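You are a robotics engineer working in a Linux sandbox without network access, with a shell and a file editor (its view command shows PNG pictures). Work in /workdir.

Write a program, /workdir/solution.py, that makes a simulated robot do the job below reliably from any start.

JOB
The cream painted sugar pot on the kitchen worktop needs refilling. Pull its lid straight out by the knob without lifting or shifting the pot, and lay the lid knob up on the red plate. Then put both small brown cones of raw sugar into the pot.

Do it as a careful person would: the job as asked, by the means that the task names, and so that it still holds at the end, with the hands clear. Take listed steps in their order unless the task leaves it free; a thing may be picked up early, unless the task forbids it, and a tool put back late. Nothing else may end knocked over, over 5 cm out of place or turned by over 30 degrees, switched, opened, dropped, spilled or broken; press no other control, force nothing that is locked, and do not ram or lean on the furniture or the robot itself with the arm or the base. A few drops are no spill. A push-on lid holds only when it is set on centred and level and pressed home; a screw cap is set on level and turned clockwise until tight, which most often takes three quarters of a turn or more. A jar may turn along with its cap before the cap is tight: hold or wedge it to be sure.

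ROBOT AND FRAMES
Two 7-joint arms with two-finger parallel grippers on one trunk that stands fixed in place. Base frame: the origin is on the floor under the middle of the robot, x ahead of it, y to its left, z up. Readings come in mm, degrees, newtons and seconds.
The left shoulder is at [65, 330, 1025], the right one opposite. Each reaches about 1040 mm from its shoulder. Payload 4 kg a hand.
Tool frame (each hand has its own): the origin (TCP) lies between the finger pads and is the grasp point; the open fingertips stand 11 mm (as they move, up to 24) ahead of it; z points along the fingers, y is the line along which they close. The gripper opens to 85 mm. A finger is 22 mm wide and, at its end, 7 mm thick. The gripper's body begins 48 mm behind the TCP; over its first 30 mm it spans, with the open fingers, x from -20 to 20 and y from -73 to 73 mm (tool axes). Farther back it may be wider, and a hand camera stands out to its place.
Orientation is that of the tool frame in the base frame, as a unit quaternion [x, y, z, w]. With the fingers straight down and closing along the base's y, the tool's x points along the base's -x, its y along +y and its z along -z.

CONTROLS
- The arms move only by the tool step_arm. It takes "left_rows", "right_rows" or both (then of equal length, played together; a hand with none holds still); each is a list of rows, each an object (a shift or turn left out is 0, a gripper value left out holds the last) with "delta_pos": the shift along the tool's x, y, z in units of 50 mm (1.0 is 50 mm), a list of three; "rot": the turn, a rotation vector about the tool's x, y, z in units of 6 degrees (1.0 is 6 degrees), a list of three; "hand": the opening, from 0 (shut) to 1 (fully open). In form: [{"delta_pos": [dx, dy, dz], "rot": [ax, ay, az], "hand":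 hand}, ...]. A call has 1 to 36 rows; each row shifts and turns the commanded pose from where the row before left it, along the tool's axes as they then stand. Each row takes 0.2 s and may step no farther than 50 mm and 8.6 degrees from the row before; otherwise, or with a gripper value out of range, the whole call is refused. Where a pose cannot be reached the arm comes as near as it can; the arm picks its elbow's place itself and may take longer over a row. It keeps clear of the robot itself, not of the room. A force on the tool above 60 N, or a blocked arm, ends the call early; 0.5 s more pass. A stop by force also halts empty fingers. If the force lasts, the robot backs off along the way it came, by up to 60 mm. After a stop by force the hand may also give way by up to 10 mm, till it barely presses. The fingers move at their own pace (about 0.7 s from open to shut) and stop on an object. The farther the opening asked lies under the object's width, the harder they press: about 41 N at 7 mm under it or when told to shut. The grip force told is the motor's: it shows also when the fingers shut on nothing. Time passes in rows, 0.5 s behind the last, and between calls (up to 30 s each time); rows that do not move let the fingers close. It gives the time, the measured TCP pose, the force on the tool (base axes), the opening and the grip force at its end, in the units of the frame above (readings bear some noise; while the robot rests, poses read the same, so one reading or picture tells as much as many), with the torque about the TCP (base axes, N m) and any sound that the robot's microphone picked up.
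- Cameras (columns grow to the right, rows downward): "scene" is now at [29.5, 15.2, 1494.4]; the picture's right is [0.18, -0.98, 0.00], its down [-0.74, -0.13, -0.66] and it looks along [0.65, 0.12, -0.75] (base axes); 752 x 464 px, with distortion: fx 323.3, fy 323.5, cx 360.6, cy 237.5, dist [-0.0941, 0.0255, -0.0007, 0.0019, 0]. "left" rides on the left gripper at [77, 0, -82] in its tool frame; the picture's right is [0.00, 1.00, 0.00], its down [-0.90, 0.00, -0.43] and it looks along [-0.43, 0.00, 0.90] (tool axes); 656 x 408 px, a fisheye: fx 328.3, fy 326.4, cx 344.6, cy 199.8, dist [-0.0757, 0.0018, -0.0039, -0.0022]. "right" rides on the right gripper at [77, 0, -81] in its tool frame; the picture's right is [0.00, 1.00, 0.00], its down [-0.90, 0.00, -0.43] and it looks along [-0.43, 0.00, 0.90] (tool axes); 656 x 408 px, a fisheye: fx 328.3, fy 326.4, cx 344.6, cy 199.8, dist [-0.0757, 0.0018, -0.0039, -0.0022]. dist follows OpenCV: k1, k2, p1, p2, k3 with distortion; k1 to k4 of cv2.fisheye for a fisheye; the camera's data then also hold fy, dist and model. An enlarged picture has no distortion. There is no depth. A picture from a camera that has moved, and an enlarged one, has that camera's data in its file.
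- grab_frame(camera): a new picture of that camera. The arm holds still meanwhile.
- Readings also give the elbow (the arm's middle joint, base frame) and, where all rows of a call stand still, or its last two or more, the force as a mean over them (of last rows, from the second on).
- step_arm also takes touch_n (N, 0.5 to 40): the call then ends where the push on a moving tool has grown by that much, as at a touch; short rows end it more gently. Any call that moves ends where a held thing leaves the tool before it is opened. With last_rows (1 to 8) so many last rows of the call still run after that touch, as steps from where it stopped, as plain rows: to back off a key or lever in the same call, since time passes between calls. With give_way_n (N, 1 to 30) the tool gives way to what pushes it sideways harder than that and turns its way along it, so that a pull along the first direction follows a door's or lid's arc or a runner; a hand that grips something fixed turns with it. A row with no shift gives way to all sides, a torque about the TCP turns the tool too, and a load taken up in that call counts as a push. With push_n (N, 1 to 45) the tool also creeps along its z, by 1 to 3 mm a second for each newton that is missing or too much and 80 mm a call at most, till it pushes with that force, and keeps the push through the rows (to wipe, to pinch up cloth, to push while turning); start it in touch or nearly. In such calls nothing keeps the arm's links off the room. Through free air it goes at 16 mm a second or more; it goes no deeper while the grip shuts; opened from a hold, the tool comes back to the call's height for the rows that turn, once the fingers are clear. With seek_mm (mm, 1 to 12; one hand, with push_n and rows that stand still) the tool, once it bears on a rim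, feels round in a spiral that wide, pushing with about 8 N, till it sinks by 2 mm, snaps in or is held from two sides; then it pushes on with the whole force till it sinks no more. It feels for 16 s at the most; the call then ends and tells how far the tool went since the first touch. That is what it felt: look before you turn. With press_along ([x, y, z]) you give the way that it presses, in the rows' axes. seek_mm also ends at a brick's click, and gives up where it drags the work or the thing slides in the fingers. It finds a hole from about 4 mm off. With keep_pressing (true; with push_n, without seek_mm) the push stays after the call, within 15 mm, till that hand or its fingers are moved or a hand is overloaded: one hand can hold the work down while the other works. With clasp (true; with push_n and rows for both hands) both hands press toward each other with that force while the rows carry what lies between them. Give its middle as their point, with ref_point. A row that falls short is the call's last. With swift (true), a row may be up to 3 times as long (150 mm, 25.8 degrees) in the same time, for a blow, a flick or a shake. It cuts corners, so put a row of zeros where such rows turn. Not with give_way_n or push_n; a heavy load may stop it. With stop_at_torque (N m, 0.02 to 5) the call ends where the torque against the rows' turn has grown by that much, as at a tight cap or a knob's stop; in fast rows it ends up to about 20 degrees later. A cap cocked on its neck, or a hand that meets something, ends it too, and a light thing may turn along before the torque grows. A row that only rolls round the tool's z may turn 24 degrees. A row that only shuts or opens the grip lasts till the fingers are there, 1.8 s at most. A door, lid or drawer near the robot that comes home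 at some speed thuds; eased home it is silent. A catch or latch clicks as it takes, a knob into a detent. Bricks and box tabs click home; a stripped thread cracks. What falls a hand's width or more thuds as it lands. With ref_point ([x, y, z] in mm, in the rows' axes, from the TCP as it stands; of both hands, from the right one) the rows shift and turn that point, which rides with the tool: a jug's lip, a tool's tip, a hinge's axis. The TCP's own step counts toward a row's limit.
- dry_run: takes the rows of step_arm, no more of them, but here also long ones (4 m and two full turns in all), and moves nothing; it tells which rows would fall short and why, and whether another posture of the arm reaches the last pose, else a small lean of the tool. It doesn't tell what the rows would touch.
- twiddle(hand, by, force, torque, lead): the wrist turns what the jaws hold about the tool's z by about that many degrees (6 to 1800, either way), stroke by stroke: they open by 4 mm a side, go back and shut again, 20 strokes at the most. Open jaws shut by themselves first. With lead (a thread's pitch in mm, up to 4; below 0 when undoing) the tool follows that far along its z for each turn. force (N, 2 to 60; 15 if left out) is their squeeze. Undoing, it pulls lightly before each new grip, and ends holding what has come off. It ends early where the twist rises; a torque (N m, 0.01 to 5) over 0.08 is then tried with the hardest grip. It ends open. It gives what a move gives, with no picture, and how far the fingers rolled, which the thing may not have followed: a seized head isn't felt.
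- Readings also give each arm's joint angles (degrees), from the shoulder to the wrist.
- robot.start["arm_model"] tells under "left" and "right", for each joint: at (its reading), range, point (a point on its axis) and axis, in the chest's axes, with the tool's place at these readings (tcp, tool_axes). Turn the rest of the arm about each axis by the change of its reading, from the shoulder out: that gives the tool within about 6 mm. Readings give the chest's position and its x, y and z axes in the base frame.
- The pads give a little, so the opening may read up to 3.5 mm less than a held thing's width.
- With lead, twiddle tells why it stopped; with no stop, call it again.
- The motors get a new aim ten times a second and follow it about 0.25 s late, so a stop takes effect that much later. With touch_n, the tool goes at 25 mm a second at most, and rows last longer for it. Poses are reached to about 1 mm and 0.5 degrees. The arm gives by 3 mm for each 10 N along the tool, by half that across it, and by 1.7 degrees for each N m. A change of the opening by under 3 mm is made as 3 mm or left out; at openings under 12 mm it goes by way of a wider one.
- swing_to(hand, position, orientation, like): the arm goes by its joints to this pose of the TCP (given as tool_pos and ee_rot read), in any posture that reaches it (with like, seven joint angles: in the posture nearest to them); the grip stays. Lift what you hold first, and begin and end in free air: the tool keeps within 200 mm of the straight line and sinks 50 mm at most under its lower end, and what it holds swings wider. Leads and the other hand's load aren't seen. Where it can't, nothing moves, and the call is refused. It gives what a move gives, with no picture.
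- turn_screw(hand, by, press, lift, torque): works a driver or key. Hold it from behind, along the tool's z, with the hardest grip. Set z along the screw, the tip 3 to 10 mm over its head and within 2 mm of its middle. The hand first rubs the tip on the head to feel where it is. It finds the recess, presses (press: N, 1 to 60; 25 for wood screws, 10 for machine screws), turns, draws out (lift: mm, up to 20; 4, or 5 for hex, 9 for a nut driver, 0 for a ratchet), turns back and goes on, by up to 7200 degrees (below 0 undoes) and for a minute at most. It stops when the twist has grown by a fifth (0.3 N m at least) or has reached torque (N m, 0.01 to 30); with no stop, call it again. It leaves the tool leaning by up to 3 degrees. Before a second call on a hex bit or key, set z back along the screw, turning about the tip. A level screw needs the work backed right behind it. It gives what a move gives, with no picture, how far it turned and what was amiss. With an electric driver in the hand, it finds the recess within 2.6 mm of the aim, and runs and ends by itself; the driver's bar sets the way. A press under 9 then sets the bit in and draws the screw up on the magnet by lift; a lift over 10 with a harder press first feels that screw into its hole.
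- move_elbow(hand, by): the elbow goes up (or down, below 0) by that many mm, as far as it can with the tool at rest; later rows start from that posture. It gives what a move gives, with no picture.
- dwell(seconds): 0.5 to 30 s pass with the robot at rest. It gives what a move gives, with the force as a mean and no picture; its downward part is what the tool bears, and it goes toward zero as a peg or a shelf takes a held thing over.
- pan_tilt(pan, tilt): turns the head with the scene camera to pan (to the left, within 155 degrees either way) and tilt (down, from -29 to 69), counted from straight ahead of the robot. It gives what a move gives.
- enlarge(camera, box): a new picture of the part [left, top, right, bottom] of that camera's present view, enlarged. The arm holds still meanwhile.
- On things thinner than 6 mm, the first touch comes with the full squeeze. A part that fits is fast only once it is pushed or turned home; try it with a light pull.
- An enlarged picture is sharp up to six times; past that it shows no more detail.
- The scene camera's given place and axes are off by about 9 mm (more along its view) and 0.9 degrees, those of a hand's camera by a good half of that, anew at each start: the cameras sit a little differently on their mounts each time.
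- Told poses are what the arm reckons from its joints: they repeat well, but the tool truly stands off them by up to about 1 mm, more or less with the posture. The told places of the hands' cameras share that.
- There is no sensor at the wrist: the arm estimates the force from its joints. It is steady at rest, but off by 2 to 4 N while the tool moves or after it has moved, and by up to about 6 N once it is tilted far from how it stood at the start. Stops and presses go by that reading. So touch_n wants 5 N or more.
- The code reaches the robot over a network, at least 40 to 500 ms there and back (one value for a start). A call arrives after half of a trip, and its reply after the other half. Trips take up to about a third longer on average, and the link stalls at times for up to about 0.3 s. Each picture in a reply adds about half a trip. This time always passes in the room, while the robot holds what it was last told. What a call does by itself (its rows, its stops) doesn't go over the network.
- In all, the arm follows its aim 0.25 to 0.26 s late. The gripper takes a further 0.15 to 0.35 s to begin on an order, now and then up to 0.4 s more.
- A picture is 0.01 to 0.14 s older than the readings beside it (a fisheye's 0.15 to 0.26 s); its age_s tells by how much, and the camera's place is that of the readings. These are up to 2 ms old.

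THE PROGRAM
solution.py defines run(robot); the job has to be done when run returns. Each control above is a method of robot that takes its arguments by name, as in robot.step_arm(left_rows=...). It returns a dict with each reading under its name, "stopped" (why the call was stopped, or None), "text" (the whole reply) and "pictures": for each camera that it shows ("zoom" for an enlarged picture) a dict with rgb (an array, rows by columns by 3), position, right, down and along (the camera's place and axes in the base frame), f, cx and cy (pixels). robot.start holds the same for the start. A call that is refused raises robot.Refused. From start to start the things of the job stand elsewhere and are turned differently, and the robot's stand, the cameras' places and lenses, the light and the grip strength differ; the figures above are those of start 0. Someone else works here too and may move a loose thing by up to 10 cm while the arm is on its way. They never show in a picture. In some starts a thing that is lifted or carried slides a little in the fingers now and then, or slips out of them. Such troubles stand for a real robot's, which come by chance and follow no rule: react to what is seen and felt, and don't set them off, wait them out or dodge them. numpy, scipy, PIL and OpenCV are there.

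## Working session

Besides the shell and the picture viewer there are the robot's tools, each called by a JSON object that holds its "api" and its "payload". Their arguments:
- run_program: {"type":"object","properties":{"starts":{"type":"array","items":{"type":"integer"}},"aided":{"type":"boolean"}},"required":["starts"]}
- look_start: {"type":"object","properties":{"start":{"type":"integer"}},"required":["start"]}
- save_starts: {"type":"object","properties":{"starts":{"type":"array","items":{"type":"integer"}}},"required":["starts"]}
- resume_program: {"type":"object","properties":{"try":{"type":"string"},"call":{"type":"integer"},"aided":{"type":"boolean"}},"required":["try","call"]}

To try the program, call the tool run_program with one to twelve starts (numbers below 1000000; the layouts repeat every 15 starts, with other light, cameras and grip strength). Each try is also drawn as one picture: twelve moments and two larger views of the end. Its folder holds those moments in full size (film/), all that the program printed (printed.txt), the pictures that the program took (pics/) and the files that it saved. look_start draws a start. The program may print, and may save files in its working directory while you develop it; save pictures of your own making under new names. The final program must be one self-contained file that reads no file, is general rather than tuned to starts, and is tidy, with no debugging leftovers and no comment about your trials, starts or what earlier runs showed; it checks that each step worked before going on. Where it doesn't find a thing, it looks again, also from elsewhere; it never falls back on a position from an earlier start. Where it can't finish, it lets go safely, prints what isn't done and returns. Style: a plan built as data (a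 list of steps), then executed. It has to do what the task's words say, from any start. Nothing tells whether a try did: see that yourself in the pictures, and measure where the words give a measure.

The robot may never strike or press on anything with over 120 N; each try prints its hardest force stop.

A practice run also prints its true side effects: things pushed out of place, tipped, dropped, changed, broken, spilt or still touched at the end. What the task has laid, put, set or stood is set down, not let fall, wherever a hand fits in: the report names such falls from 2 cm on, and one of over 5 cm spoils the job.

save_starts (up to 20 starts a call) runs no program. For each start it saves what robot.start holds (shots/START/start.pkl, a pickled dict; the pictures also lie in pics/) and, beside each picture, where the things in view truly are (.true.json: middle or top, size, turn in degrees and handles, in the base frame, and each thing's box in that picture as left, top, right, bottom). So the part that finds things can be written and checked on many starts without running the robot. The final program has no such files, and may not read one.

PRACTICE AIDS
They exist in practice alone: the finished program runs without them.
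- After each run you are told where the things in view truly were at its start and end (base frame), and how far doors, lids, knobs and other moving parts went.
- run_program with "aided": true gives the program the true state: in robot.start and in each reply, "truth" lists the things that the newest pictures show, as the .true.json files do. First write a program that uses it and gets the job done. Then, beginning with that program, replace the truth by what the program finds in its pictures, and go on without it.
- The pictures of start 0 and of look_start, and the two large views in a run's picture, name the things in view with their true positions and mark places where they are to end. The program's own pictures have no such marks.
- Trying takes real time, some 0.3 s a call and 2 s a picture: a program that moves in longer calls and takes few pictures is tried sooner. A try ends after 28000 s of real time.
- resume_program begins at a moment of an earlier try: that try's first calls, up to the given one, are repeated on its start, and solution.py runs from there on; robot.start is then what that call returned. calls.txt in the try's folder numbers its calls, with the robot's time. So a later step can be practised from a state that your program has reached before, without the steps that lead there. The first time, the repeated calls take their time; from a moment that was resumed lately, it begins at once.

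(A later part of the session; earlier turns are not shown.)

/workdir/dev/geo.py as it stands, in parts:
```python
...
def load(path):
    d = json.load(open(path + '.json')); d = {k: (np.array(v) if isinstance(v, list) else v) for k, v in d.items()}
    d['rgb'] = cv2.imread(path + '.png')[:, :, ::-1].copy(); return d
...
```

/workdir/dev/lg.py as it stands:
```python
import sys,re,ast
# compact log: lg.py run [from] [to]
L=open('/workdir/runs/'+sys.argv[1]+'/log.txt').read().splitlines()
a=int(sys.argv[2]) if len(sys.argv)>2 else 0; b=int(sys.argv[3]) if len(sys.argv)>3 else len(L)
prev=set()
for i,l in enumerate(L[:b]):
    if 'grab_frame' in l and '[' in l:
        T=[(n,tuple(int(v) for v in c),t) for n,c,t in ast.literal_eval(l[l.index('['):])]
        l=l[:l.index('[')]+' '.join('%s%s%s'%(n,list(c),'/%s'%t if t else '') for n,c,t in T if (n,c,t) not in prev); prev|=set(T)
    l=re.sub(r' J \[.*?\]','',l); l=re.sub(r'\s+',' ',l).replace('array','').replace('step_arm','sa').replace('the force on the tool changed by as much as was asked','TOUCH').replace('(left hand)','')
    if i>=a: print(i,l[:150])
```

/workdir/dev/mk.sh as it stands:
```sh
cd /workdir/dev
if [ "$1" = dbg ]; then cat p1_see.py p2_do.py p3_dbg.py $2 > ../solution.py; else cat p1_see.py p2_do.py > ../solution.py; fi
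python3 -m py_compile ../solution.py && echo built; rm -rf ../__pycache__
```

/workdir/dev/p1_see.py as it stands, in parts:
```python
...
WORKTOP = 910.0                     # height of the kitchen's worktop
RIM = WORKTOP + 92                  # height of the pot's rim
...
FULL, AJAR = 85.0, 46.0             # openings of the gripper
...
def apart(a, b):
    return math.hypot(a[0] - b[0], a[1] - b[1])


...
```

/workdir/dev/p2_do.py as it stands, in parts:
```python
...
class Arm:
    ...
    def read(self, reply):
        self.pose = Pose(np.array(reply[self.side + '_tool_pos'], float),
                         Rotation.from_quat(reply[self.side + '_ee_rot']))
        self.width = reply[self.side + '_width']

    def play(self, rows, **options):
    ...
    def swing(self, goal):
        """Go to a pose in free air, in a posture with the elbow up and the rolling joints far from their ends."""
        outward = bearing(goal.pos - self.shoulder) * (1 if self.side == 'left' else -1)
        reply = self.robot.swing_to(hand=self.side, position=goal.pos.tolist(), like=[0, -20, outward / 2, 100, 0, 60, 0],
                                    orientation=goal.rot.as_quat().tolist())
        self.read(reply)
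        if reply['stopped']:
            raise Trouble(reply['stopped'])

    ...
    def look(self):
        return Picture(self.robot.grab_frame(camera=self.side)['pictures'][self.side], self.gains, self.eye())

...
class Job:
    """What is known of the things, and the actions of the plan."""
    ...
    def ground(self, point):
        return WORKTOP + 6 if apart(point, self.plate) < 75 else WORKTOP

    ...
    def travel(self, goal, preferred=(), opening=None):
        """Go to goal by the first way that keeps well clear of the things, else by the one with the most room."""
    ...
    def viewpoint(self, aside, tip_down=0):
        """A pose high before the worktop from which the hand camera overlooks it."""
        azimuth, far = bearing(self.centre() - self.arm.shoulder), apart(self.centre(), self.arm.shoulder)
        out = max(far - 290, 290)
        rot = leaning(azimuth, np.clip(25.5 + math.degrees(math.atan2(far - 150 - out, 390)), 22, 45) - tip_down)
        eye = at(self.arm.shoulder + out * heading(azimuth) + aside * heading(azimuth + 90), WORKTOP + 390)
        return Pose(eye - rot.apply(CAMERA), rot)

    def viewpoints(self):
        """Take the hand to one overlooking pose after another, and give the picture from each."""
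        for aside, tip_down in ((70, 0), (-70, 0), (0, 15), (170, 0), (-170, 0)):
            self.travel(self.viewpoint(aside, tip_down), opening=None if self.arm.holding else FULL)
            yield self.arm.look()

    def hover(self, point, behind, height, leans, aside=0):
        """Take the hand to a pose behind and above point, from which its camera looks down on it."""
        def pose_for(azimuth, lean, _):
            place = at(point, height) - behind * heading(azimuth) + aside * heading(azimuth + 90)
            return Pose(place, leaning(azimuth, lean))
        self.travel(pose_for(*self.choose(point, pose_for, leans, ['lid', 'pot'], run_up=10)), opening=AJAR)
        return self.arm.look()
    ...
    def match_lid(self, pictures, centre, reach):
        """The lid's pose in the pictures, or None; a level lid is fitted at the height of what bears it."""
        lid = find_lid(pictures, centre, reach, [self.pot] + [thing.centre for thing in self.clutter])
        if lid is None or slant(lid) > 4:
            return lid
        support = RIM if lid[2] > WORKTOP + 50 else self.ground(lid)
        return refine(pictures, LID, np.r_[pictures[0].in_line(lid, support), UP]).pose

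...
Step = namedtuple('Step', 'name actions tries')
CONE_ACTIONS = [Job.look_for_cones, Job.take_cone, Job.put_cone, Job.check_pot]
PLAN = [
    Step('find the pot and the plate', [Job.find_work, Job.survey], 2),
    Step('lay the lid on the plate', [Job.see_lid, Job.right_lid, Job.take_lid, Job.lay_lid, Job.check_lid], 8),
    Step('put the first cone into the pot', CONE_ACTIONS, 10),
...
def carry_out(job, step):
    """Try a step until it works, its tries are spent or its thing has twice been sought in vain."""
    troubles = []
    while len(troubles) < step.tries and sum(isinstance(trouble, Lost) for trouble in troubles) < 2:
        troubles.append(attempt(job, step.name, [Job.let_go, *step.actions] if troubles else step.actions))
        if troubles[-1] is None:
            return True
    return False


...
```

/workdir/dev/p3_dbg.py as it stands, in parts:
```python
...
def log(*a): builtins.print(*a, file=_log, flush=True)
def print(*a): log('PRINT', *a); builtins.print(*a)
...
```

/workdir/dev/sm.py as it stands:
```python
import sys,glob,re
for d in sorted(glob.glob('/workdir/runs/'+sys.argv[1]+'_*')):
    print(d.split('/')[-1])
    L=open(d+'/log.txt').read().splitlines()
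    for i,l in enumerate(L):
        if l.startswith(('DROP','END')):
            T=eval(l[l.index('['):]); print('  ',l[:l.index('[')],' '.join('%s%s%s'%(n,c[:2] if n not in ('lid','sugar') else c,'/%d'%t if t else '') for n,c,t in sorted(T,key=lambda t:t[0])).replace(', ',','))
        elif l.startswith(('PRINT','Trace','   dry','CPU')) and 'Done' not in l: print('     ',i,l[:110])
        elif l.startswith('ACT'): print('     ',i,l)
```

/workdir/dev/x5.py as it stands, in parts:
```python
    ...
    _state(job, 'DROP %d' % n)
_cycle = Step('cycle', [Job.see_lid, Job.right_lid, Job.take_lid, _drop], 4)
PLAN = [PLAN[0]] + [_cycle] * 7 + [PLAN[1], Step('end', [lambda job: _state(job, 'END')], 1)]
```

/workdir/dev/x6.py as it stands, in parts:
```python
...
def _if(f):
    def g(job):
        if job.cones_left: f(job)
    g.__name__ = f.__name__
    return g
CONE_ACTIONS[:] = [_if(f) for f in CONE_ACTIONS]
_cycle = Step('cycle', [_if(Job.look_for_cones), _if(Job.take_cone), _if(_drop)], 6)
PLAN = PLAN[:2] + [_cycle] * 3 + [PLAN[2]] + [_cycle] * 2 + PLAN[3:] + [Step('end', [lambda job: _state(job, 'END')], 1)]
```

```bash
cd /workdir/dev; cat > jj.py <<'E'
import sys,glob,re,ast,numpy as np
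for d in sorted(sum([glob.glob('/workdir/runs/'+p+'_*') for p in sys.argv[1:]],[])):
    J=np.array([ast.literal_eval(m) for m in re.findall(r'J (\[.*?\])',open(d+'/log.txt').read())][2:])
    print(d.split('/')[-1],J.min(0),J.max(0))
E
python3 jj.py 028 029 030; grep -n " J " ../runs/030_start204/log.txt | sed 's/F \[.*J/J/' | cut -c1-110 | sed -n '28,100p'; python3 -c "
import pickle;s=pickle.load(open('/workdir/shots/0/start.pkl','rb'));print([j['range'] for j in s['arm_model']['left']['joints']] if 'joints' in s['arm_model']['left'] else s['arm_model']['left'])"
```

```text
028_start141 [-11  -9  -6  46 -16  27 -22] [ 12  48  21 112  15  66  24]
028_start144 [-17 -16 -17  54 -20  30 -46] [ 14  44  18 110  16  62  29]
028_start191 [-16 -16 -11  63 -17  20 -60] [ 26  39  40 110  22  59  26]
028_start192 [-25 -17 -15  58 -19  15 -18] [  7  42  18 116   9  61  29]
028_start193 [-27 -11 -16  45 -19  24 -21] [  2  49  15 124  14  68  26]
028_start194 [-20 -21 -28  70 -20  25 -88] [ 12  36  14 113  45  56  31]
028_start195 [-20 -18 -18  65 -20  24 -16] [  3  38  16 120  13  58  29]
028_start196 [-82 -42 -10  99 -56  29 -23] [-14  12  70 136  20  84  98]
028_start197 [-12 -23 -15  70 -27  24 -19] [ 35  36  30 134  19  58  54]
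028_start198 [-23 -20 -18  66 -20  23 -16] [  7  40  17 124  14  57  29]
029_start200 [ -45  -24  -63   24  -32   13 -132] [ 22  68  18 114 105 100  36]
029_start201 [-167  -76 -145    6 -106    1  -28] [  9  54  19 106  75  85 173]
029_start202 [-168  -66 -158   29 -109   12  -36] [  6  67  18 111 114  88  48]
029_start204 [-145  -57 -118   64  -48   39  -54] [ 32  42  18 110  69  67  44]
029_start207 [-163  -62 -126   29 -109   16  -34] [  7  66  15 111 118  86  75]
029_start211 [-168  -35 -158   97  -76   17 -103] [-23  77  50 137  80 101  34]
030_start200 [-172  -67 -114   36 -115   -3 -112] [ 26  65  18 114 106 105 161]
030_start204 [-175  -63 -157   42 -112   16  -34] [  6  64  18 110 117 117 144]
030_start205 [-173  -60 -126   19 -106   -6 -102] [ 23  65   5 103 114  93 169]
030_start208 [-172  -71 -141   17 -105   -2  -97] [ 11  60  18 108  88  92 174]
030_start213 [-172  -81 -126   31 -109   -4 -100] [ 25  59  15 114 125 100 172]
030_start214 [-176  -73 -130   27 -111   -3  -98] [ 14  42  17 110 115  98 175]
77:   step_arm 4 t 100.3 pos [678.4, 198.7, 1086.1] J [-25, 23, -50, 102, 69, 20, 30] 
79:   step_arm 17 t 104.8 pos [679.2, 199.0, 1060.2] J [-15, 29, -43, 82, 32, 46, -23] 
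85:   step_arm 4 t 108.4 pos [728.7, 188.9, 991.5] J [-9, 39, -37, 78, 37, 42, -26] 
89:   step_arm 8 t 111.4 pos [742.5, 185.5, 968.6] J [-7, 42, -35, 77, 38, 40, -26] 
90:   step_arm 1 t 113.6 pos [742.6, 185.7, 969.0] J [-7, 42, -35, 76, 38, 41, -26] 
91:   step_arm 6 t 115.6 pos [742.4, 185.8, 995.2] J [-8, 41, -38, 74, 38, 45, -24] 
93:   step_arm 20 t 120.5 pos [772.1, 452.8, 1079.3] J [-25, 40, -35, 56, 30, 58, -16] 
94:   step_arm 6 t 122.5 pos [757.0, 342.8, 1079.6] J [-25, 39, -43, 62, 26, 57, 0] 
95:   step_arm 3 t 124.0 pos [736.8, 348.1, 1114.1] J [-28, 36, -46, 61, 25, 61, 0] 
96:   step_arm 11 t 127.2 pos [474.5, 324.2, 1187.9] J [-56, -21, -33, 110, -36, 49, 36] 
101:   step_arm 10 t 131.6 pos [691.3, 343.1, 1058.1] J [-31, 31, -49, 82, 38, 48, -27] 
106:   step_arm 10 t 137.7 pos [474.6, 393.2, 1188.1] J [-128, 24, -134, 108, 25, 44, -12] 
108:   step_arm 6 t 140.1 pos [473.0, 253.3, 1187.4] J [-134, 15, -157, 109, 29, 46, -34] 
115:   step_arm 10 t 155.2 pos [694.0, 348.1, 1075.2] J [-159, -26, -138, 85, -38, 44, 36] 
118:   step_arm 5 t 157.8 pos [690.4, 246.2, 1075.5] J [-144, -27, -134, 84, -31, 43, 20] 
128:   step_arm 4 t 165.8 pos [702.5, 294.9, 1019.5] J [-154, -28, -142, 92, -43, 32, 35] 
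129:   step_arm 8 t 168.3 pos [718.0, 291.8, 999.3] J [-155, -32, -141, 91, -48, 31, 38] 
130:   step_arm 19 t 172.9 pos [782.4, 291.8, 975.8] J [-158, -42, -141, 79, -50, 35, 36] 
131:   step_arm 8 t 175.3 pos [801.3, 290.8, 959.4] J [-160, -45, -142, 76, -52, 35, 36] 
132:   step_arm 7 t 177.5 pos [758.2, 294.1, 1015.2] J [-155, -37, -137, 81, -49, 38, 35] 
134:   step_arm 4 t 179.4 pos [754.5, 344.6, 1075.2] J [-161, -35, -135, 71, -43, 52, 34] 
137:   step_arm 5 t 182.0 pos [747.6, 244.0, 1075.1] J [-148, -35, -132, 72, -39, 49, 22] 
145:   step_arm 19 t 192.7 pos [723.0, 295.9, 1009.2] J [-156, -30, -144, 96, -58, 23, 139] 
146:   step_arm 13 t 196.1 pos [755.8, 294.2, 977.3] J [-158, -36, -144, 92, -66, 24, 144] 
147:   step_arm 1 t 197.7 pos [755.8, 294.1, 977.6] J [-158, -36, -144, 92, -66, 24, 144] 
148:   step_arm 7 t 200.0 pos [755.3, 293.9, 1012.9] J [-154, -35, -138, 89, -60, 29, 137] 
149:   step_arm 17 t 204.2 pos [697.5, 195.1, 1051.8] J [-132, -34, -117, 92, -64, 42, 51] 
151:   step_arm 19 t 209.2 pos [712.2, 191.5, 1002.0] J [-133, -38, -121, 104, -103, 32, -3] 
152:   step_arm 10 t 211.2 pos [713.3, 191.7, 989.8] J [-133, -40, -120, 105, -107, 34, 0] stopped in row 6 (l
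153:   step_arm 7 t 212.8 pos [712.9, 190.6, 988.3] J [-133, -40, -120, 105, -107, 35, 0] stopped in row 4 (le
154:   step_arm 1 t 214.2 pos [712.9, 190.7, 988.2] J [-133, -40, -120, 105, -107, 35, 0] 
155:   step_arm 9 t 216.8 pos [685.9, 196.6, 1009.6] J [-130, -36, -118, 108, -104, 34, 0] 
156:   step_arm 4 t 218.4 pos [678.0, 198.6, 1087.0] J [-125, -28, -112, 102, -80, 33, -22] 
158:   step_arm 17 t 223.0 pos [678.6, 198.5, 1059.4] J [-135, -34, -119, 81, -47, 55, 35] 
164:   step_arm 4 t 226.3 pos [730.8, 188.0, 991.9] J [-142, -43, -126, 77, -53, 51, 37] 
168:   step_arm 8 t 229.4 pos [743.6, 184.3, 968.0] J [-144, -46, -127, 76, -55, 50, 38] 
169:   step_arm 1 t 231.5 pos [743.5, 184.3, 968.5] J [-144, -46, -127, 76, -55, 50, 38] 
170:   step_arm 6 t 233.5 pos [743.5, 184.6, 995.3] J [-143, -44, -125, 73, -53, 53, 35] 
172:   step_arm 20 t 238.4 pos [771.9, 452.8, 1079.8] J [-168, -45, -120, 56, -52, 68, 27] 
173:   step_arm 6 t 240.5 pos [757.0, 343.4, 1080.4] J [-163, -41, -126, 61, -53, 68, 44] 
174:   step_arm 3 t 241.8 pos [736.8, 347.4, 1114.1] J [-162, -37, -125, 61, -50, 71, 42] 
175:   step_arm 11 t 245.6 pos [473.7, 325.1, 1187.7] J [-127, 21, -144, 110, 30, 45, -26] 
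180:   step_arm 10 t 249.8 pos [692.0, 341.2, 1058.3] J [-150, -32, -123, 82, -44, 53, 34] 
186:   step_arm 3 t 253.4 pos [704.8, 306.6, 1075.5] J [-149, -30, -126, 83, -48, 49, 41] 
189:   step_arm 5 t 255.9 pos [694.7, 206.4, 1074.5] J [-136, -32, -122, 82, -43, 48, 28] 
198:   step_arm 13 t 266.3 pos [716.5, 333.8, 991.8] J [-175, -61, -112, 79, -108, 107, 56] 
199:   step_arm 13 t 269.8 pos [739.0, 300.9, 969.4] J [-172, -63, -114, 78, -111, 103, 55] 
200:   step_arm 1 t 271.9 pos [738.9, 300.8, 969.9] J [-172, -63, -114, 78, -111, 103, 55] 
201:   step_arm 7 t 273.8 pos [739.1, 301.1, 1004.4] J [-172, -60, -113, 76, -109, 104, 51] stopped in row 7 (
202:   step_arm 1 t 275.2 pos [739.1, 300.9, 1004.6] J [-172, -60, -113, 76, -109, 104, 51] 
205:   step_arm 5 t 277.1 pos [717.3, 333.8, 1026.8] J [-175, -58, -112, 76, -107, 108, 52] 
208:   step_arm 10 t 280.2 pos [702.3, 313.9, 1075.1] J [-140, -56, -78, 82, -86, 83, 55] 
211:   step_arm 5 t 282.8 pos [692.5, 213.9, 1074.8] J [-129, -59, -74, 83, -85, 81, 44] 
220:   step_arm 12 t 291.7 pos [722.1, 318.2, 1077.0] J [-175, -61, -97, 57, -111, 117, 41] 
225:   step_arm 9 t 294.6 pos [694.9, 307.4, 1074.7] J [-140, -56, -77, 84, -87, 85, 56] 
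228:   step_arm 5 t 297.3 pos [682.4, 209.0, 1075.3] J [-127, -59, -73, 84, -86, 83, 46] 
237:   step_arm 11 t 306.1 pos [727.0, 315.3, 1085.4] J [-175, -61, -92, 49, -112, 117, 35] 
242:   step_arm 8 t 308.8 pos [693.9, 306.8, 1074.4] J [-140, -59, -74, 84, -89, 87, 55] 
245:   step_arm 5 t 311.5 pos [682.7, 209.1, 1074.8] J [-128, -61, -70, 84, -88, 86, 46] 
254:   step_arm 12 t 319.8 pos [722.1, 319.2, 1077.9] J [-175, -61, -96, 56, -112, 117, 41] 
257:   step_arm 11 t 322.9 pos [472.3, 323.9, 1185.6] J [-108, -44, -39, 110, -70, 88, 66] 
{'at': [84.75, -19.12, 56.28, 86.22, 16.05, 104.12, 153.97], 'range': [[-175.0, 175.0], [-126.0, 126.0], [-175.0, 175.0], [2.0, 145.0], [-175.0, 175.0], [-117.0, 117.0], [-175.0, 175.0]], 'point': [[60.0, 330.0, -128.4], [65.4, 330.5, 0.0], [65.4, 399.7, 198.8], [56.0, 463.0, 399.3], [234.8, 369.4, 451.8], [327.1, 324.3, 477.6], [326.7, 323.5, 310.2]], 'axis': [[0.0, 0.0, -1.0], [0.9958, 0.0916, 0.0], [-0.03, 0.3262, 0.9448], [0.4809, 0.8334, -0.2724], [0.8724, -0.4237, 0.2437], [0.4379, 0.899, -0.0045], [-0.0022, -0.0039, -1.0]], 'slides': [False, False, False, False, False, False, False], 'tcp': [326.4, 323.0, 168.1], 'tool_axes': [[-1.0, -0.001, 0.0022], [-0.001, 1.0, -0.0039], [-0.0022, -0.0039, -1.0]]}
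```

```bash
cd /workdir/dev; python3 - <<'E'
s=open('p2_do.py').read()
s=s.replace('''        self.width = reply[self.side + '_width']
''','''        self.width, self.joints = reply[self.side + '_width'], reply[self.side + '_joint angles']
''')
s=s.replace('''        reply = self.robot.swing_to(hand=self.side, position=goal.pos.tolist(), like=[0, -20, outward / 2, 100, 0, 60, 0],
                                    orientation=goal.rot.as_quat().tolist())
''','''        reply = self.robot.swing_to(hand=self.side, position=goal.pos.tolist(), orientation=goal.rot.as_quat().tolist(),
                                    like=[0, -20, outward / 2, 100, 0, 60, 0])
''')
s=s.replace('''            self.travel(self.viewpoint(aside, tip_down), opening=None if self.arm.holding else FULL)
            yield self.arm.look()
''','''            self.travel(self.viewpoint(aside, tip_down), opening=None if self.arm.holding else FULL)
            yield self.arm.look()

    def unwind(self):
        """Give the arm its easy posture back where the shoulder's joints have drifted toward their ends."""
        if self.arm is not None and max(abs(self.arm.joints[0]), abs(self.arm.joints[2])) > 105:
            self.travel(self.viewpoint(0), opening=FULL)
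            self.arm.swing(self.viewpoint(0))
''')
s=s.replace('''        support = RIM if lid[2] > WORKTOP + 50 else self.ground(lid)
''','''        off_centre = apart(lid, self.plate)
        support = RIM if lid[2] > WORKTOP + 50 else WORKTOP + (6 if off_centre < 55 else 17 if off_centre < 115 else 0)
''')
s=s.replace('''CONE_ACTIONS = [Job.look_for_cones, Job.take_cone, Job.put_cone, Job.check_pot]''','''LID_ACTIONS = [Job.see_lid, Job.unwind, Job.right_lid, Job.take_lid, Job.lay_lid, Job.check_lid]
CONE_ACTIONS = [Job.look_for_cones, Job.unwind, Job.take_cone, Job.put_cone, Job.check_pot]
RECOVERY = [Job.let_go, Job.unwind]''')
s=s.replace('''[Job.see_lid, Job.right_lid, Job.take_lid, Job.lay_lid, Job.check_lid], 8)''','LID_ACTIONS, 8)')
s=s.replace('''[Job.let_go, *step.actions] if troubles else step.actions''','''RECOVERY + step.actions if troubles else step.actions''')
open('p2_do.py','w').write(s)
s=open('x5.py').read().replace('[Job.see_lid, Job.right_lid','[Job.see_lid, Job.unwind, Job.right_lid').replace(", _drop], 4)",", _drop], 6)")
open('x5.py','w').write(s)
s=open('x6.py').read().replace('_if(Job.look_for_cones), ','_if(Job.look_for_cones), Job.unwind, ')
open('x6.py','w').write(s)
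E
sh mk.sh dbg x5.py
```

```text
built
```

{"api": "run_program", "payload": {"starts": [204,214,216,217,226,227], "aided": true}}

```text
start 204: the program ran to its end; ended at 876 s after 404 calls; force stops 0; side effects: sugar pot lid was dropped, not set down; picture: runs/031_start204/film.png
truly, at the start (base frame, mm): sugar pot lid middle [781.0, 452.0, 1022.0], turned 144.0 degrees; stall plate middle [745.0, 182.0, 918.0], turned 40.0 degrees; small cone of raw sugar middle [692.0, 356.0, 928.0], turned -144.0 degrees; painted sugar pot middle [781.0, 452.0, 956.0], turned 144.0 degrees; small cone of raw sugar middle [602.0, 477.0, 928.0], turned -150.0 degrees; back right burner knob middle [265.0, 463.0, 845.0], turned to -0.0 degrees (shut 0.0, open 160.0)
truly, at the end (base frame, mm): sugar pot lid middle [720.0, 197.0, 936.0], turned 52.0 degrees; stall plate middle [721.0, 197.0, 918.0], turned 37.0 degrees; small cone of raw sugar middle [692.0, 356.0, 928.0], turned -144.0 degrees; painted sugar pot middle [781.0, 459.0, 956.0], turned 142.0 degrees; small cone of raw sugar middle [602.0, 477.0, 928.0], turned -150.0 degrees; tub lid middle [657.0, 615.0, 1066.0], turned -135.0 degrees; storage tub middle [657.0, 615.0, 985.0], turned -135.0 degrees; jar of mayonnaise middle [304.0, -502.0, 845.0], turned -115.0 degrees; hand gel pump middle [808.0, 554.0, 1172.0], slid to -0.0 (shut 0.0, open 14.0); back right burner knob middle [265.0, 463.0, 845.0], turned to -0.0 degrees (shut 0.0, open 160.0)
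truly, parts that move: back right burner knob turns from 0 (shut) to 160 (open) degrees: -0 at the start, -0 to -0 on the way, -0 at the end; hand gel pump slides from 0 (shut) to 14 (open) mm: -0 at the start, -0 to -0 on the way, -0 at the end
cycle: it slipped out of the fingers
cycle: it slipped out of the fingers
cycle: it slipped out of the fingers
Done: the lid lies on the plate and both cones are in the pot.

start 214: the program ran to its end; ended at 258 s after 149 calls; force stops 0; side effects: sugar pot lid was dropped, not set down; sugar pot lid was let fall 11 cm into its place; picture: runs/031_start214/film.png
truly, at the start (base frame, mm): sugar pot lid middle [768.0, 386.0, 1022.0], turned -135.0 degrees; stall plate middle [761.0, 209.0, 918.0], turned -135.0 degrees; small cone of raw sugar middle [614.0, 305.0, 928.0], turned -139.0 degrees; painted sugar pot middle [768.0, 386.0, 956.0], turned -135.0 degrees; small cone of raw sugar middle [557.0, 395.0, 928.0], turned -171.0 degrees; back right burner knob middle [300.0, 498.0, 845.0], turned to -0.0 degrees (shut 0.0, open 160.0); tub lid middle [641.0, 598.0, 1066.0], turned -135.0 degrees; front right burner knob middle [229.0, 569.0, 845.0], turned to 0.0 degrees (shut 0.0, open 160.0)
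truly, at the end (base frame, mm): sugar pot lid middle [768.0, 244.0, 936.0], turned 110.0 degrees; stall plate middle [762.0, 208.0, 918.0], turned -135.0 degrees; small cone of raw sugar middle [614.0, 305.0, 928.0], turned -139.0 degrees; painted sugar pot middle [768.0, 386.0, 956.0], turned -135.0 degrees; small cone of raw sugar middle [557.0, 395.0, 928.0], turned -171.0 degrees; hand gel bottle middle [803.0, 549.0, 1020.0], turned -45.0 degrees; hand gel pump middle [792.0, 537.0, 1172.0], slid to -0.0 (shut 0.0, open 14.0); tub lid middle [641.0, 598.0, 1066.0], turned -135.0 degrees; storage tub middle [641.0, 598.0, 985.0], turned -135.0 degrees; cup of ground coffee middle [959.0, 535.0, 950.0], turned -135.0 degrees; jar of mayonnaise middle [339.0, -467.0, 845.0], turned -115.0 degrees; sponge middle [1075.0, 481.0, 926.0]; bottle of cooking oil middle [733.0, 733.0, 1055.0], turned -45.0 degrees
truly, parts that move: back right burner knob turns from 0 (shut) to 160 (open) degrees: -0 at the start, -0 to -0 on the way, -0 at the end; front right burner knob turns from 0 (shut) to 160 (open) degrees: 0 at the start, 0 to 0 on the way, 0 at the end; hand gel pump slides from 0 (shut) to 14 (open) mm: -0 at the start, -0 to -0 on the way, -0 at the end
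cycle: the arm fell short of its aim
cycle: the arm fell short of its aim
cycle: the arm fell short of its aim
cycle: the arm fell short of its aim
cycle: the arm fell short of its aim
cycle: the arm fell short of its aim
take the hand clear: the arm fell short of its aim
Not done: cycle; cycle; cycle; lay the lid on the plate; end

start 216: the program ran to its end; ended at 455 s after 246 calls; force stops 0; side effects: sugar pot lid was dropped, not set down; sugar pot lid was let fall 8 cm into its place; picture: runs/031_start216/film.png
truly, at the start (base frame, mm): sugar pot lid middle [816.0, 363.0, 1022.0], turned -135.0 degrees; stall plate middle [809.0, 187.0, 918.0], turned -135.0 degrees; small cone of raw sugar middle [564.0, 387.0, 928.0], turned -45.0 degrees; painted sugar pot middle [816.0, 363.0, 956.0], turned -135.0 degrees; small cone of raw sugar middle [717.0, 385.0, 928.0], turned 124.0 degrees; back right burner knob middle [336.0, 463.0, 845.0], turned to -0.0 degrees (shut 0.0, open 160.0); front right burner knob middle [265.0, 534.0, 845.0], turned to 0.0 degrees (shut 0.0, open 160.0)
truly, at the end (base frame, mm): sugar pot lid middle [808.0, 178.0, 936.0], turned 53.0 degrees; stall plate middle [808.0, 179.0, 918.0], turned -133.0 degrees; small cone of raw sugar middle [564.0, 387.0, 928.0], turned -45.0 degrees; painted sugar pot middle [816.0, 364.0, 956.0], turned -135.0 degrees; small cone of raw sugar middle [717.0, 385.0, 928.0], turned 124.0 degrees; tub lid middle [689.0, 576.0, 1066.0], turned -135.0 degrees; hand gel pump middle [840.0, 515.0, 1172.0], slid to -0.0 (shut 0.0, open 14.0); storage tub middle [689.0, 576.0, 985.0], turned -135.0 degrees; back right burner knob middle [336.0, 463.0, 845.0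], turned to -0.0 degrees (shut 0.0, open 160.0); hand gel bottle middle [851.0, 526.0, 1020.0], turned -45.0 degrees
truly, parts that move: back right burner knob turns from 0 (shut) to 160 (open) degrees: -0 at the start, -0 to -0 on the way, -0 at the end; front right burner knob turns from 0 (shut) to 160 (open) degrees: 0 at the start, 0 to 0 on the way, 0 at the end; hand gel pump slides from 0 (shut) to 14 (open) mm: -0 at the start, -0 to -0 on the way, -0 at the end
Done: the lid lies on the plate and both cones are in the pot.

start 217: the program ran to its end; ended at 682 s after 364 calls; force stops 0; side effects: sugar pot lid was dropped, not set down; picture: runs/031_start217/film.png
truly, at the start (base frame, mm): sugar pot lid middle [751.0, 444.0, 1022.0], turned -62.0 degrees; stall plate middle [768.0, 217.0, 918.0], turned -135.0 degrees; small cone of raw sugar middle [596.0, 442.0, 928.0], turned 169.0 degrees; painted sugar pot middle [751.0, 444.0, 956.0], turned -62.0 degrees; small cone of raw sugar middle [564.0, 398.0, 928.0], turned -139.0 degrees; back right burner knob middle [300.0, 498.0, 845.0], turned to -0.0 degrees (shut 0.0, open 160.0); front right burner knob middle [229.0, 569.0, 845.0], turned to 0.0 degrees (shut 0.0, open 160.0)
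truly, at the end (base frame, mm): sugar pot lid middle [767.0, 193.0, 936.0], turned -144.0 degrees; stall plate middle [768.0, 194.0, 918.0], turned -131.0 degrees; small cone of raw sugar middle [596.0, 442.0, 928.0], turned 169.0 degrees; painted sugar pot middle [751.0, 445.0, 956.0], turned -61.0 degrees; small cone of raw sugar middle [564.0, 398.0, 928.0], turned -139.0 degrees; tub lid middle [648.0, 605.0, 1066.0], turned -135.0 degrees; hand gel pump middle [799.0, 545.0, 1172.0], slid to -0.0 (shut 0.0, open 14.0); jar of mayonnaise middle [340.0, -467.0, 845.0], turned -115.0 degrees; storage tub middle [648.0, 605.0, 985.0], turned -135.0 degrees; back right burner knob middle [300.0, 498.0, 845.0], turned to -0.0 degrees (shut 0.0, open 160.0); hand gel bottle middle [810.0, 556.0, 1020.0], turned -45.0 degrees
truly, parts that move: back right burner knob turns from 0 (shut) to 160 (open) degrees: -0 at the start, -0 to -0 on the way, -0 at the end; front right burner knob turns from 0 (shut) to 160 (open) degrees: 0 at the start, 0 to 0 on the way, 0 at the end; hand gel pump slides from 0 (shut) to 14 (open) mm: -0 at the start, -0 to -0 on the way, -0 at the end
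cycle: it slipped out of the fingers
cycle: it slipped out of the fingers
cycle: it slipped out of the fingers
cycle: it slipped out of the fingers
cycle: it slipped out of the fingers
Done: the lid lies on the plate and both cones are in the pot.

start 226: the program ran to its end; ended at 545 s after 300 calls; force stops 0; side effects: sugar pot lid was dropped, not set down; picture: runs/031_start226/film.png
truly, at the start (base frame, mm): sugar pot lid middle [220.0, 779.0, 1022.0], turned -90.0 degrees; stall plate middle [341.0, 586.0, 918.0], turned -113.0 degrees; small cone of raw sugar middle [185.0, 642.0, 928.0], turned 144.0 degrees; painted sugar pot middle [220.0, 779.0, 956.0], turned -90.0 degrees; small cone of raw sugar middle [53.0, 584.0, 928.0], turned -48.0 degrees; jar of mayonnaise middle [520.0, -190.0, 845.0], turned -70.0 degrees
truly, at the end (base frame, mm): sugar pot lid middle [346.0, 583.0, 936.0], turned -83.0 degrees; stall plate middle [346.0, 582.0, 918.0], turned -112.0 degrees; small cone of raw sugar middle [185.0, 642.0, 928.0], turned 144.0 degrees; painted sugar pot middle [220.0, 779.0, 956.0], turned -90.0 degrees; small cone of raw sugar middle [53.0, 584.0, 928.0], turned -48.0 degrees; hand gel pump middle [130.0, 903.0, 1172.0], slid to -0.0 (shut 0.0, open 14.0); tub lid middle [-20.0, 839.0, 1066.0], turned -90.0 degrees; jar of mayonnaise middle [520.0, -190.0, 845.0], turned -70.0 degrees; hand gel bottle middle [130.0, 919.0, 1020.0], turned 0.0 degrees; storage tub middle [-20.0, 839.0, 985.0], turned -90.0 degrees
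truly, parts that move: hand gel pump slides from 0 (shut) to 14 (open) mm: -0 at the start, -0 to -0 on the way, -0 at the end
Done: the lid lies on the plate and both cones are in the pot.

start 227: the program ran to its end; ended at 256 s after 162 calls; force stops 0; side effects: sugar pot lid was dropped, not set down; sugar pot lid was let fall 9 cm into its place; picture: runs/031_start227/film.png
truly, at the start (base frame, mm): sugar pot lid middle [733.0, 351.0, 1022.0], turned -135.0 degrees; stall plate middle [725.0, 174.0, 918.0], turned -135.0 degrees; small cone of raw sugar middle [409.0, 374.0, 928.0], turned -138.0 degrees; painted sugar pot middle [733.0, 351.0, 956.0], turned -135.0 degrees; small cone of raw sugar middle [590.0, 369.0, 928.0], turned 37.0 degrees; tub lid middle [605.0, 563.0, 1066.0], turned -135.0 degrees; storage tub middle [605.0, 563.0, 985.0], turned -135.0 degrees; back right burner knob middle [265.0, 463.0, 845.0], turned to -0.0 degrees (shut 0.0, open 160.0); hand gel pump middle [757.0, 502.0, 1172.0], slid to -0.0 (shut 0.0, open 14.0); front right burner knob middle [194.0, 534.0, 845.0], turned to 0.0 degrees (shut 0.0, open 160.0)
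truly, at the end (base frame, mm): sugar pot lid middle [724.0, 172.0, 936.0], turned 140.0 degrees; stall plate middle [725.0, 173.0, 918.0], turned -134.0 degrees; small cone of raw sugar middle [409.0, 374.0, 928.0], turned -138.0 degrees; painted sugar pot middle [733.0, 351.0, 956.0], turned -135.0 degrees; small cone of raw sugar middle [590.0, 369.0, 928.0], turned 37.0 degrees; tub lid middle [605.0, 563.0, 1066.0], turned -135.0 degrees; hand gel pump middle [757.0, 502.0, 1172.0], slid to -0.0 (shut 0.0, open 14.0); storage tub middle [605.0, 563.0, 985.0], turned -135.0 degrees; jar of mayonnaise middle [304.0, -502.0, 845.0], turned -115.0 degrees; back right burner knob middle [265.0, 463.0, 845.0], turned to -0.0 degrees (shut 0.0, open 160.0); hand gel bottle middle [768.0, 513.0, 1020.0], turned -45.0 degrees
truly, parts that move: back right burner knob turns from 0 (shut) to 160 (open) degrees: -0 at the start, -0 to -0 on the way, -0 at the end; hand gel pump slides from 0 (shut) to 14 (open) mm: -0 at the start, -0 to -0 on the way, -0 at the end; front right burner knob turns from 0 (shut) to 160 (open) degrees: 0 at the start, 0 to 0 on the way, 0 at the end
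cycle: it slipped out of the fingers
Done: the lid lies on the plate and both cones are in the pot.
```

```bash
cd /workdir/dev; python3 sm.py 031_start214 2>/dev/null; python3 sm.py 031 | sed 's/ sugar.*//' | awk '/031_start/{p=($1=="031_start214"||$1=="031_start204"||$1=="031_start217")} p' | cut -c1-130; grep -n "" ../runs/031_start214/log.txt | sed 's/F \[.*J/J/' | cut -c1-150 | grep -v "scores" | tail -62 | head -48
```

```text
031_start204
   DROP 3  lid[783,367,930]/134 plate[745,182] pot[781,452]
      65 ACT lid w -117 tilt 134
   DROP 3  lid[766,325,930]/134 plate[745,182] pot[781,455]
      129 ACT lid w -91 tilt 135
   DROP 3  
      193 ACT lid w 15 tilt 175
      194 ACT tip_lid
      211 ACT lid w -165 tilt 135
   DROP 2  lid[777,374,930]/134 plate[691,202] pot[781,456]
      278 ACT lid w -106 tilt 135
   DROP 3  lid[817,306,930]/134 plate[695,203] pot[781,459]
      354 ACT lid w -154 tilt 135
      362 PRINT cycle: it slipped out of the fingers
      389 ACT lid w -104 tilt 135
   DROP 3  lid[774,318,930]/134 plate[706,200] pot[781,459]
      452 ACT lid w -97 tilt 135
      460 PRINT cycle: it slipped out of the fingers
      487 ACT lid w -129 tilt 135
      494 PRINT cycle: it slipped out of the fingers
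      511 ACT lid w -133 tilt 135
   DROP 3  lid[723,315,932]/160 plate[717,198] pot[781,459]
      567 ACT lid w 38 tilt 163
      568 ACT tip_lid
      585 ACT lid w -145 tilt 135
   END  lid[720,197,936] plate[721,197] pot[781,459]
      643 CPU 179.734152252
031_start214
   DROP 3  lid[764,294,940]/120 plate[761,208] pot[768,386]
      73 ACT lid w -125 tilt 119
   DROP 2  lid[763,159,936]/134 plate[762,209] pot[768,386]
      136 ACT lid w -62 tilt 135
   DROP 3  lid[779,221,936] plate[762,209] pot[768,386]
   DROP 3  lid[768,244,936]/134 plate[762,208] pot[768,386]
      235 ACT lid w 47 tilt 136
      236    dry t: row 12 (row 12: joint 4 at its end (1 is at the shoulder); short by 13.0 mm and 2.0 degrees; no clea
      237    dry t: row 24, 25, 26, 27, 28 (row 24: joint 4 at its end (1 is at the shoulder); short by 3.0 mm and 1.0 d
      240 PRINT cycle: the arm fell short of its aim
      243 PRINT cycle: the arm fell short of its aim
      246 PRINT cycle: the arm fell short of its aim
      249 PRINT cycle: the arm fell short of its aim
      252 PRINT cycle: the arm fell short of its aim
      255 PRINT cycle: the arm fell short of its aim
      258 PRINT take the hand clear: the arm fell short of its aim
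      259 PRINT Not done: cycle; cycle; cycle; lay the lid on the plate; end
      260 CPU 64.27330603200001
031_start217
   DROP 2  lid[759,345,939]/12 plate[768,215] pot[751,444]
   DROP 3  lid[754,249,936]/134 plate[768,214] pot[751,444]
      101 ACT lid w 58 tilt 136
      132 PRINT cycle: it slipped out of the fingers
   DROP 4  lid[763,352,930] plate[768,212] pot[751,445]
   DROP 2  lid[765,356,930]/134 plate[767,208] pot[751,445]
      237 ACT lid w -86 tilt 134
      269 PRINT cycle: it slipped out of the fingers
      299 ACT lid w 111 tilt 136
      306 PRINT cycle: it slipped out of the fingers
      323 ACT lid w 117 tilt 136
      331 PRINT cycle: it slipped out of the fingers
      348 ACT lid w 75 tilt 136
   DROP 3  lid[796,290,936]/147 plate[768,202] pot[751,445]
      402 ACT lid w 88 tilt 150
   DROP 1  lid[869,283,930]/134 plate[768,198] pot[751,445]
      466 ACT lid w -160 tilt 134
      497 PRINT cycle: it slipped out of the fingers
   DROP 3  lid[800,314,930]/134 plate[767,194] pot[751,445]
      551 ACT lid w -161 tilt 135
   END  lid[767,193,936] plate[768,194] pot[751,445]
      605 CPU 147.219625947
190:     find_lid -> [777.9 221.9 913.8   0.   -0.    1. ] 0.2s
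191:   step_arm 8 t 195.9 pos [771.8, 223.7, 968.1] J [-8, 43, -31, 71, 34, 42, -22] 
192:   step_arm 1 t 197.8 pos [771.7, 223.7, 968.4] J [-8, 43, -31, 71, 34, 42, -22] 
193:   step_arm 6 t 199.5 pos [771.7, 223.4, 995.3] J [-8, 42, -32, 69, 32, 45, -20] 
194:== _drop
195:   step_arm 15 t 203.1 pos [755.9, 384.4, 1079.8] J [-20, 36, -31, 63, 25, 55, -15] 
196:   step_arm 6 t 204.8 pos [751.6, 274.7, 1080.2] J [-15, 36, -37, 64, 26, 55, -9] 
197:   step_arm 3 t 206.0 pos [731.0, 278.4, 1113.9] J [-17, 33, -38, 63, 24, 59, -8] 
198:   step_arm 11 t 208.7 pos [472.3, 310.0, 1187.8] J [-42, -19, -27, 110, -28, 45, 27] 
199:   grab_frame 25  [('lid', [768.0, 244.0, 936.0], 134), ('plate', [762.0, 208.0, 918.0], 0), ('sugar', [614.0, 305.0, 928.0], 0), ('pot', [768.0, 
200:DROP 3 [('lid', [768, 244, 936], 134), ('plate', [762, 208, 918], 0), ('sugar', [614, 305, 928], 0), ('pot', [768, 386, 956], 0), ('sugar', [557, 
201:== see_lid
202:     choose [ 0. 32.  0.]
203:   step_arm 10 t 211.7 pos [687.5, 280.0, 1059.1] J [-20, 28, -39, 82, 29, 45, -21] 
204:   grab_frame 26  [('lid', [768.0, 244.0, 936.0], 134), ('plate', [762.0, 208.0, 918.0], 0), ('sugar', [614.0, 305.0, 928.0], 0), ('pot', [768.0, 
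207:     find_lid -> [769.  390.8 990.2   0.    0.    1. ] 1.7s
208:     choose [ 0. 36.  0.]
209:   step_arm 5 t 215.1 pos [699.3, 375.7, 1081.0] J [-28, 26, -38, 83, 29, 42, -21] 
210:   grab_frame 27  [('lid', [768.0, 244.0, 936.0], 134), ('plate', [762.0, 208.0, 918.0], 0), ('sugar', [614.0, 305.0, 928.0], 0), ('pot', [768.0, 
213:     find_lid -> None 1.6s
214:   step_arm 10 t 219.6 pos [476.6, 378.8, 1188.2] J [-60, -17, -28, 108, -39, 52, 47] 
215:   grab_frame 28  [('lid', [768.0, 244.0, 936.0], 134), ('plate', [762.0, 208.0, 918.0], 0), ('sugar', [614.0, 305.0, 928.0], 0), ('pot', [768.0, 
216:   step_arm 6 t 221.5 pos [468.0, 241.1, 1187.3] J [-61, -29, -44, 108, -40, 53, 29] 
217:   grab_frame 29  [('lid', [768.0, 244.0, 936.0], 134), ('plate', [762.0, 208.0, 918.0], 0), ('sugar', [614.0, 305.0, 928.0], 0), ('pot', [768.0, 
221:     find_lid -> [752.9 234.6 950.5   0.6   0.4  -0.7] 11.9s
222:     choose [ 0. 36.  0.]
223:   step_arm 10 t 236.2 pos [696.1, 294.1, 1075.8] J [-142, -33, -115, 84, -55, 54, 46] 
224:   grab_frame 30  [('lid', [768.0, 244.0, 936.0], 134), ('plate', [762.0, 208.0, 918.0], 0), ('sugar', [614.0, 305.0, 928.0], 0), ('pot', [768.0, 
225:     choose [ 0. 36.  0.]
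226:   step_arm 5 t 237.9 pos [681.8, 193.2, 1075.4] J [-129, -35, -112, 84, -51, 52, 33] 
227:   grab_frame 31  [('lid', [768.0, 244.0, 936.0], 134), ('plate', [762.0, 208.0, 918.0], 0), ('sugar', [614.0, 305.0, 928.0], 0), ('pot', [768.0, 
231:     find_lid -> [756.  234.2 952.5   0.5   0.4  -0.7] 5.7s
232:== unwind
233:   step_arm 10 t 246.4 pos [471.5, 310.3, 1185.7] J [-63, -24, -37, 110, -43, 53, 42] 
234:   swing_to 0 t 249.2 pos [472.9, 310.0, 1187.7] J [-18, -17, -14, 110, -13, 42, 12] 
235:== right_lid
236:ACT lid w 47 tilt 136
237:   dry t: row 12 (row 12: joint 4 at its end (1 is at the shoulder); short by 13.0 mm and 2.0 degrees; no clear posture re
238:   dry t: row 24, 25, 26, 27, 28 (row 24: joint 4 at its end (1 is at the shoulder); short by 3.0 mm and 1.0 degrees; no c
239:     choose [-80.  36.  -1.]
240:   step_arm 13 t 253.0 pos [749.4, 299.0, 1026.8] J [-13, 69, -7, 3, -30, 109, 33] 
241:PRINT cycle: the arm fell short of its aim
242:== let_go
243:   step_arm 5 t 253.8 pos [748.3, 303.3, 1031.8] J [-13, 69, -7, 1, -30, 110, 32] 
244:PRINT cycle: the arm fell short of its aim
245:== let_go
246:   step_arm 5 t 254.6 pos [745.9, 306.9, 1037.9] J [-13, 68, -7, 1, -30, 111, 32] 
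247:PRINT cycle: the arm fell short of its aim
```

```bash
cd /workdir/dev; python3 lg.py 031_start204 160 262 | grep -v "scores\|== "; sed -n 204,207p ../runs/031_start214/log.txt | cut -c1-100
```

```text
160  sa 3 t 224.6 pos [737.5, 347.6, 1113.2] F [-1.0, 0.7, 0.3] w 32.3 g 0.1 
161  sa 11 t 227.9 pos [474.7, 324.5, 1186.1] F [-1.5, -0.3, -0.3] w 85.3 g 0.0 
162  grab_frame 20 
163 DROP 3 []
165  choose [ 0. 32. 0.]
166  sa 10 t 232.0 pos [692.6, 341.6, 1060.1] F [-1.9, -1.1, -0.6] w 46.2 g 0.0 
167  grab_frame 21 
170  find_lid -> None 1.8s
171  sa 10 t 237.3 pos [475.3, 394.9, 1187.1] F [-2.0, -0.1, -1.7] w 85.3 g 0.1 
172  grab_frame 22 
173  sa 6 t 239.8 pos [473.8, 253.4, 1187.3] F [-0.7, 0.6, -1.3] w 85.3 g 0.0 
174  grab_frame 23 
178  find_lid -> [764.1 295.8 950.5 0.1 -0. -1. ] 11.0s
179  choose [ 0. 36. 0.]
180  sa 11 t 254.9 pos [702.1, 349.9, 1073.2] F [-1.1, 0.3, -1.5] w 46.2 g 0.0 
181  grab_frame 24 
182  choose [ 0. 36. 0.]
183  sa 5 t 257.6 pos [696.4, 248.0, 1076.2] F [-1.6, -0.7, -0.1] w 46.2 g 0.1 
184  grab_frame 25 
188  find_lid -> [764.5 294. 950.8 0.1 0. -1. ] 5.4s
190  sa 10 t 266.6 pos [474.9, 324.7, 1187.8] F [-1.9, -0.4, -1.4] w 85.3 g 0.0 
191  swing_to 0 t 274.2 pos [474.7, 323.7, 1187.8] F [-1.2, -0.1, -1.2] w 85.3 g 0.1 
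193 ACT lid w 15 tilt 175
194 ACT tip_lid
195  choose [ 0. 38. 0.]
196  sa 11 t 277.6 pos [711.5, 294.8, 1017.8] F [-2.1, -0.5, -1.5] w 29.9 g 0.0 
197  sa 7 t 279.9 pos [725.3, 293.9, 999.2] F [-0.7, 0.6, -1.4] w 29.9 g 0.1 
198  sa 19 t 284.5 pos [790.6, 297.5, 976.9] F [-0.9, -0.2, -0.8] w 29.9 g 0.1 
199  sa 8 t 286.9 pos [810.3, 299.2, 959.5] F [-2.4, -1.0, -1.3] w 29.9 g 0.1 
200  sa 7 t 289.1 pos [766.9, 301.5, 1014.3] F [-0.6, -0.2, -1.0] w 29.9 g 0.0 
201  choose [ 0. 36. 0.]
202  sa 4 t 291.0 pos [759.9, 350.4, 1075.1] F [-1.1, 0.1, -0.4] w 45.9 g 0.1 
203  grab_frame 26 lid[788, 301, 930]/134
204  choose [ 0. 36. 0.]
205  sa 5 t 293.6 pos [755.3, 251.2, 1075.3] F [-2.1, -0.3, -0.7] w 45.9 g 0.1 
206  grab_frame 27 
210  find_lid -> [802.2 304.1 942.8 -0.7 -0.2 -0.7] 5.2s
211 ACT lid w -165 tilt 135
212  choose [ 0. 44. 1.]
213  sa 18 t 304.1 pos [729.9, 304.8, 1008.2] F [-3.6, -0.4, -1.6] w 45.9 g 0.0 
214  sa 13 t 307.5 pos [762.5, 305.0, 976.6] F [-2.3, -0.3, -0.6] w 45.9 g 0.0 
215  sa 1 t 309.2 pos [762.3, 305.0, 976.7] F [-1.9, -0.2, -0.5] w 11.9 g 41.0 
216  sa 7 t 311.4 pos [761.8, 304.9, 1012.7] F [-2.3, -0.6, -0.8] w 11.9 g 40.9 
217  sa 17 t 315.7 pos [699.2, 194.2, 1051.9] F [-1.0, -0.4, -2.2] w 11.9 g 41.1 
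218  choose [ 0. 52. 0.]
219  sa 19 t 320.7 pos [713.9, 190.4, 1002.0] F [-1.7, -0.4, -1.8] w 11.9 g 40.7 
220  sa 10 t 322.8 pos [713.8, 190.1, 987.5] F [-1.6, 0.0, 0.3] w 11.9 g 40.7 stopped in row 7 : TOUCH; the commanded pose now lies on the row's line, as 
221  sa 6 t 324.3 pos [713.5, 190.0, 987.4] F [-2.9, -1.3, -0.5] w 11.9 g 40.9 stopped in row 3 : TOUCH; the commanded pose now lies on the row's line, as
222  sa 1 t 325.9 pos [713.6, 190.0, 987.3] F [-1.0, -0.9, -1.0] w 46.2 g 0.0 
223  sa 9 t 328.5 pos [686.5, 196.2, 1008.0] F [-1.0, -0.8, -1.3] w 46.2 g 0.0 
224  sa 4 t 330.1 pos [679.1, 197.9, 1085.4] F [-1.2, -0.8, -1.4] w 46.2 g 0.1 
225  choose [ 0. 32. 0.]
226  sa 17 t 334.8 pos [680.2, 198.0, 1059.1] F [-2.0, -0.1, -1.3] w 46.2 g 0.0 
227  grab_frame 28 lid[774, 183, 947] plate[691, 202, 918]
229  find_lid -> [773.1 184.1 928.2 0. -0. 1. ] 1.2s
230  choose [ 0. 32. 0.]
231  sa 3 t 338.1 pos [714.5, 195.9, 1059.6] F [-1.6, -1.1, -0.7] w 46.2 g 0.0 
232  grab_frame 29 
234  find_lid -> [773.5 183.9 927.8 0. 0. 1. ] 1.1s
236  choose [ 0. 31. 0.]
237  sa 4 t 341.7 pos [757.5, 186.9, 993.2] F [-1.4, -1.0, -0.8] w 46.2 g 0.1 
238  grab_frame 30 
240  find_lid -> [773.9 183.1 925.5 0. -0. 1. ] 0.2s
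241  sa 8 t 344.7 pos [769.4, 184.5, 967.9] F [-1.6, -1.9, -0.4] w 46.2 g 0.1 
242  sa 1 t 346.8 pos [771.0, 184.4, 974.1] F [-0.9, 0.9, 5.1] w 22.1 g 41.1 
243  sa 6 t 348.8 pos [769.7, 183.9, 993.5] F [-0.6, -1.3, -1.4] w 22.1 g 40.2 
245  sa 20 t 353.6 pos [773.3, 453.5, 1080.3] F [-0.3, -0.5, -1.6] w 22.1 g 40.9 
246  sa 5 t 355.5 pos [760.4, 362.0, 1081.4] F [-1.2, -0.4, -0.6] w 32.3 g 0.1 
247  sa 3 t 356.9 pos [740.4, 365.7, 1114.7] F [-1.1, -1.5, -1.7] w 32.3 g 0.1 
248  sa 11 t 359.9 pos [474.9, 321.9, 1188.8] F [-1.3, -0.2, -2.7] w 85.3 g 0.1 
249  grab_frame 31 lid[777, 374, 930]/134 pot[781, 456, 956]
250 DROP 2 [('lid', [777, 374, 930], 134), ('plate', [691, 202, 918], 0), ('sugar', [692, 356, 928], 0), ('pot', [781, 456, 956], 0), ('sugar', [602, 477,
252  choose [ 0. 32. 0.]
253  sa 10 t 363.6 pos [695.0, 360.6, 1059.4] F [-1.2, -1.3, -1.7] w 46.2 g 0.1 
254  grab_frame 32 
257  find_lid -> None 1.5s
258  sa 10 t 368.4 pos [475.4, 394.0, 1188.5] F [-2.0, -0.2, -1.7] w 85.3 g 0.0 
259  grab_frame 33 
260  sa 6 t 370.8 pos [474.5, 253.7, 1187.3] F [-0.8, -0.1, -1.1] w 85.3 g 0.1 
261  grab_frame 34 
   grab_frame 26  [('lid', [768.0, 244.0, 936.0], 134), ('plate', [762.0, 208.0, 918.0], 0), ('sugar
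       scores 0.24 0.20 0.16 0.15
       scores 0.30 0.15 0.15 0.08
     find_lid -> [769.  390.8 990.2   0.    0.    1. ] 1.7s
```

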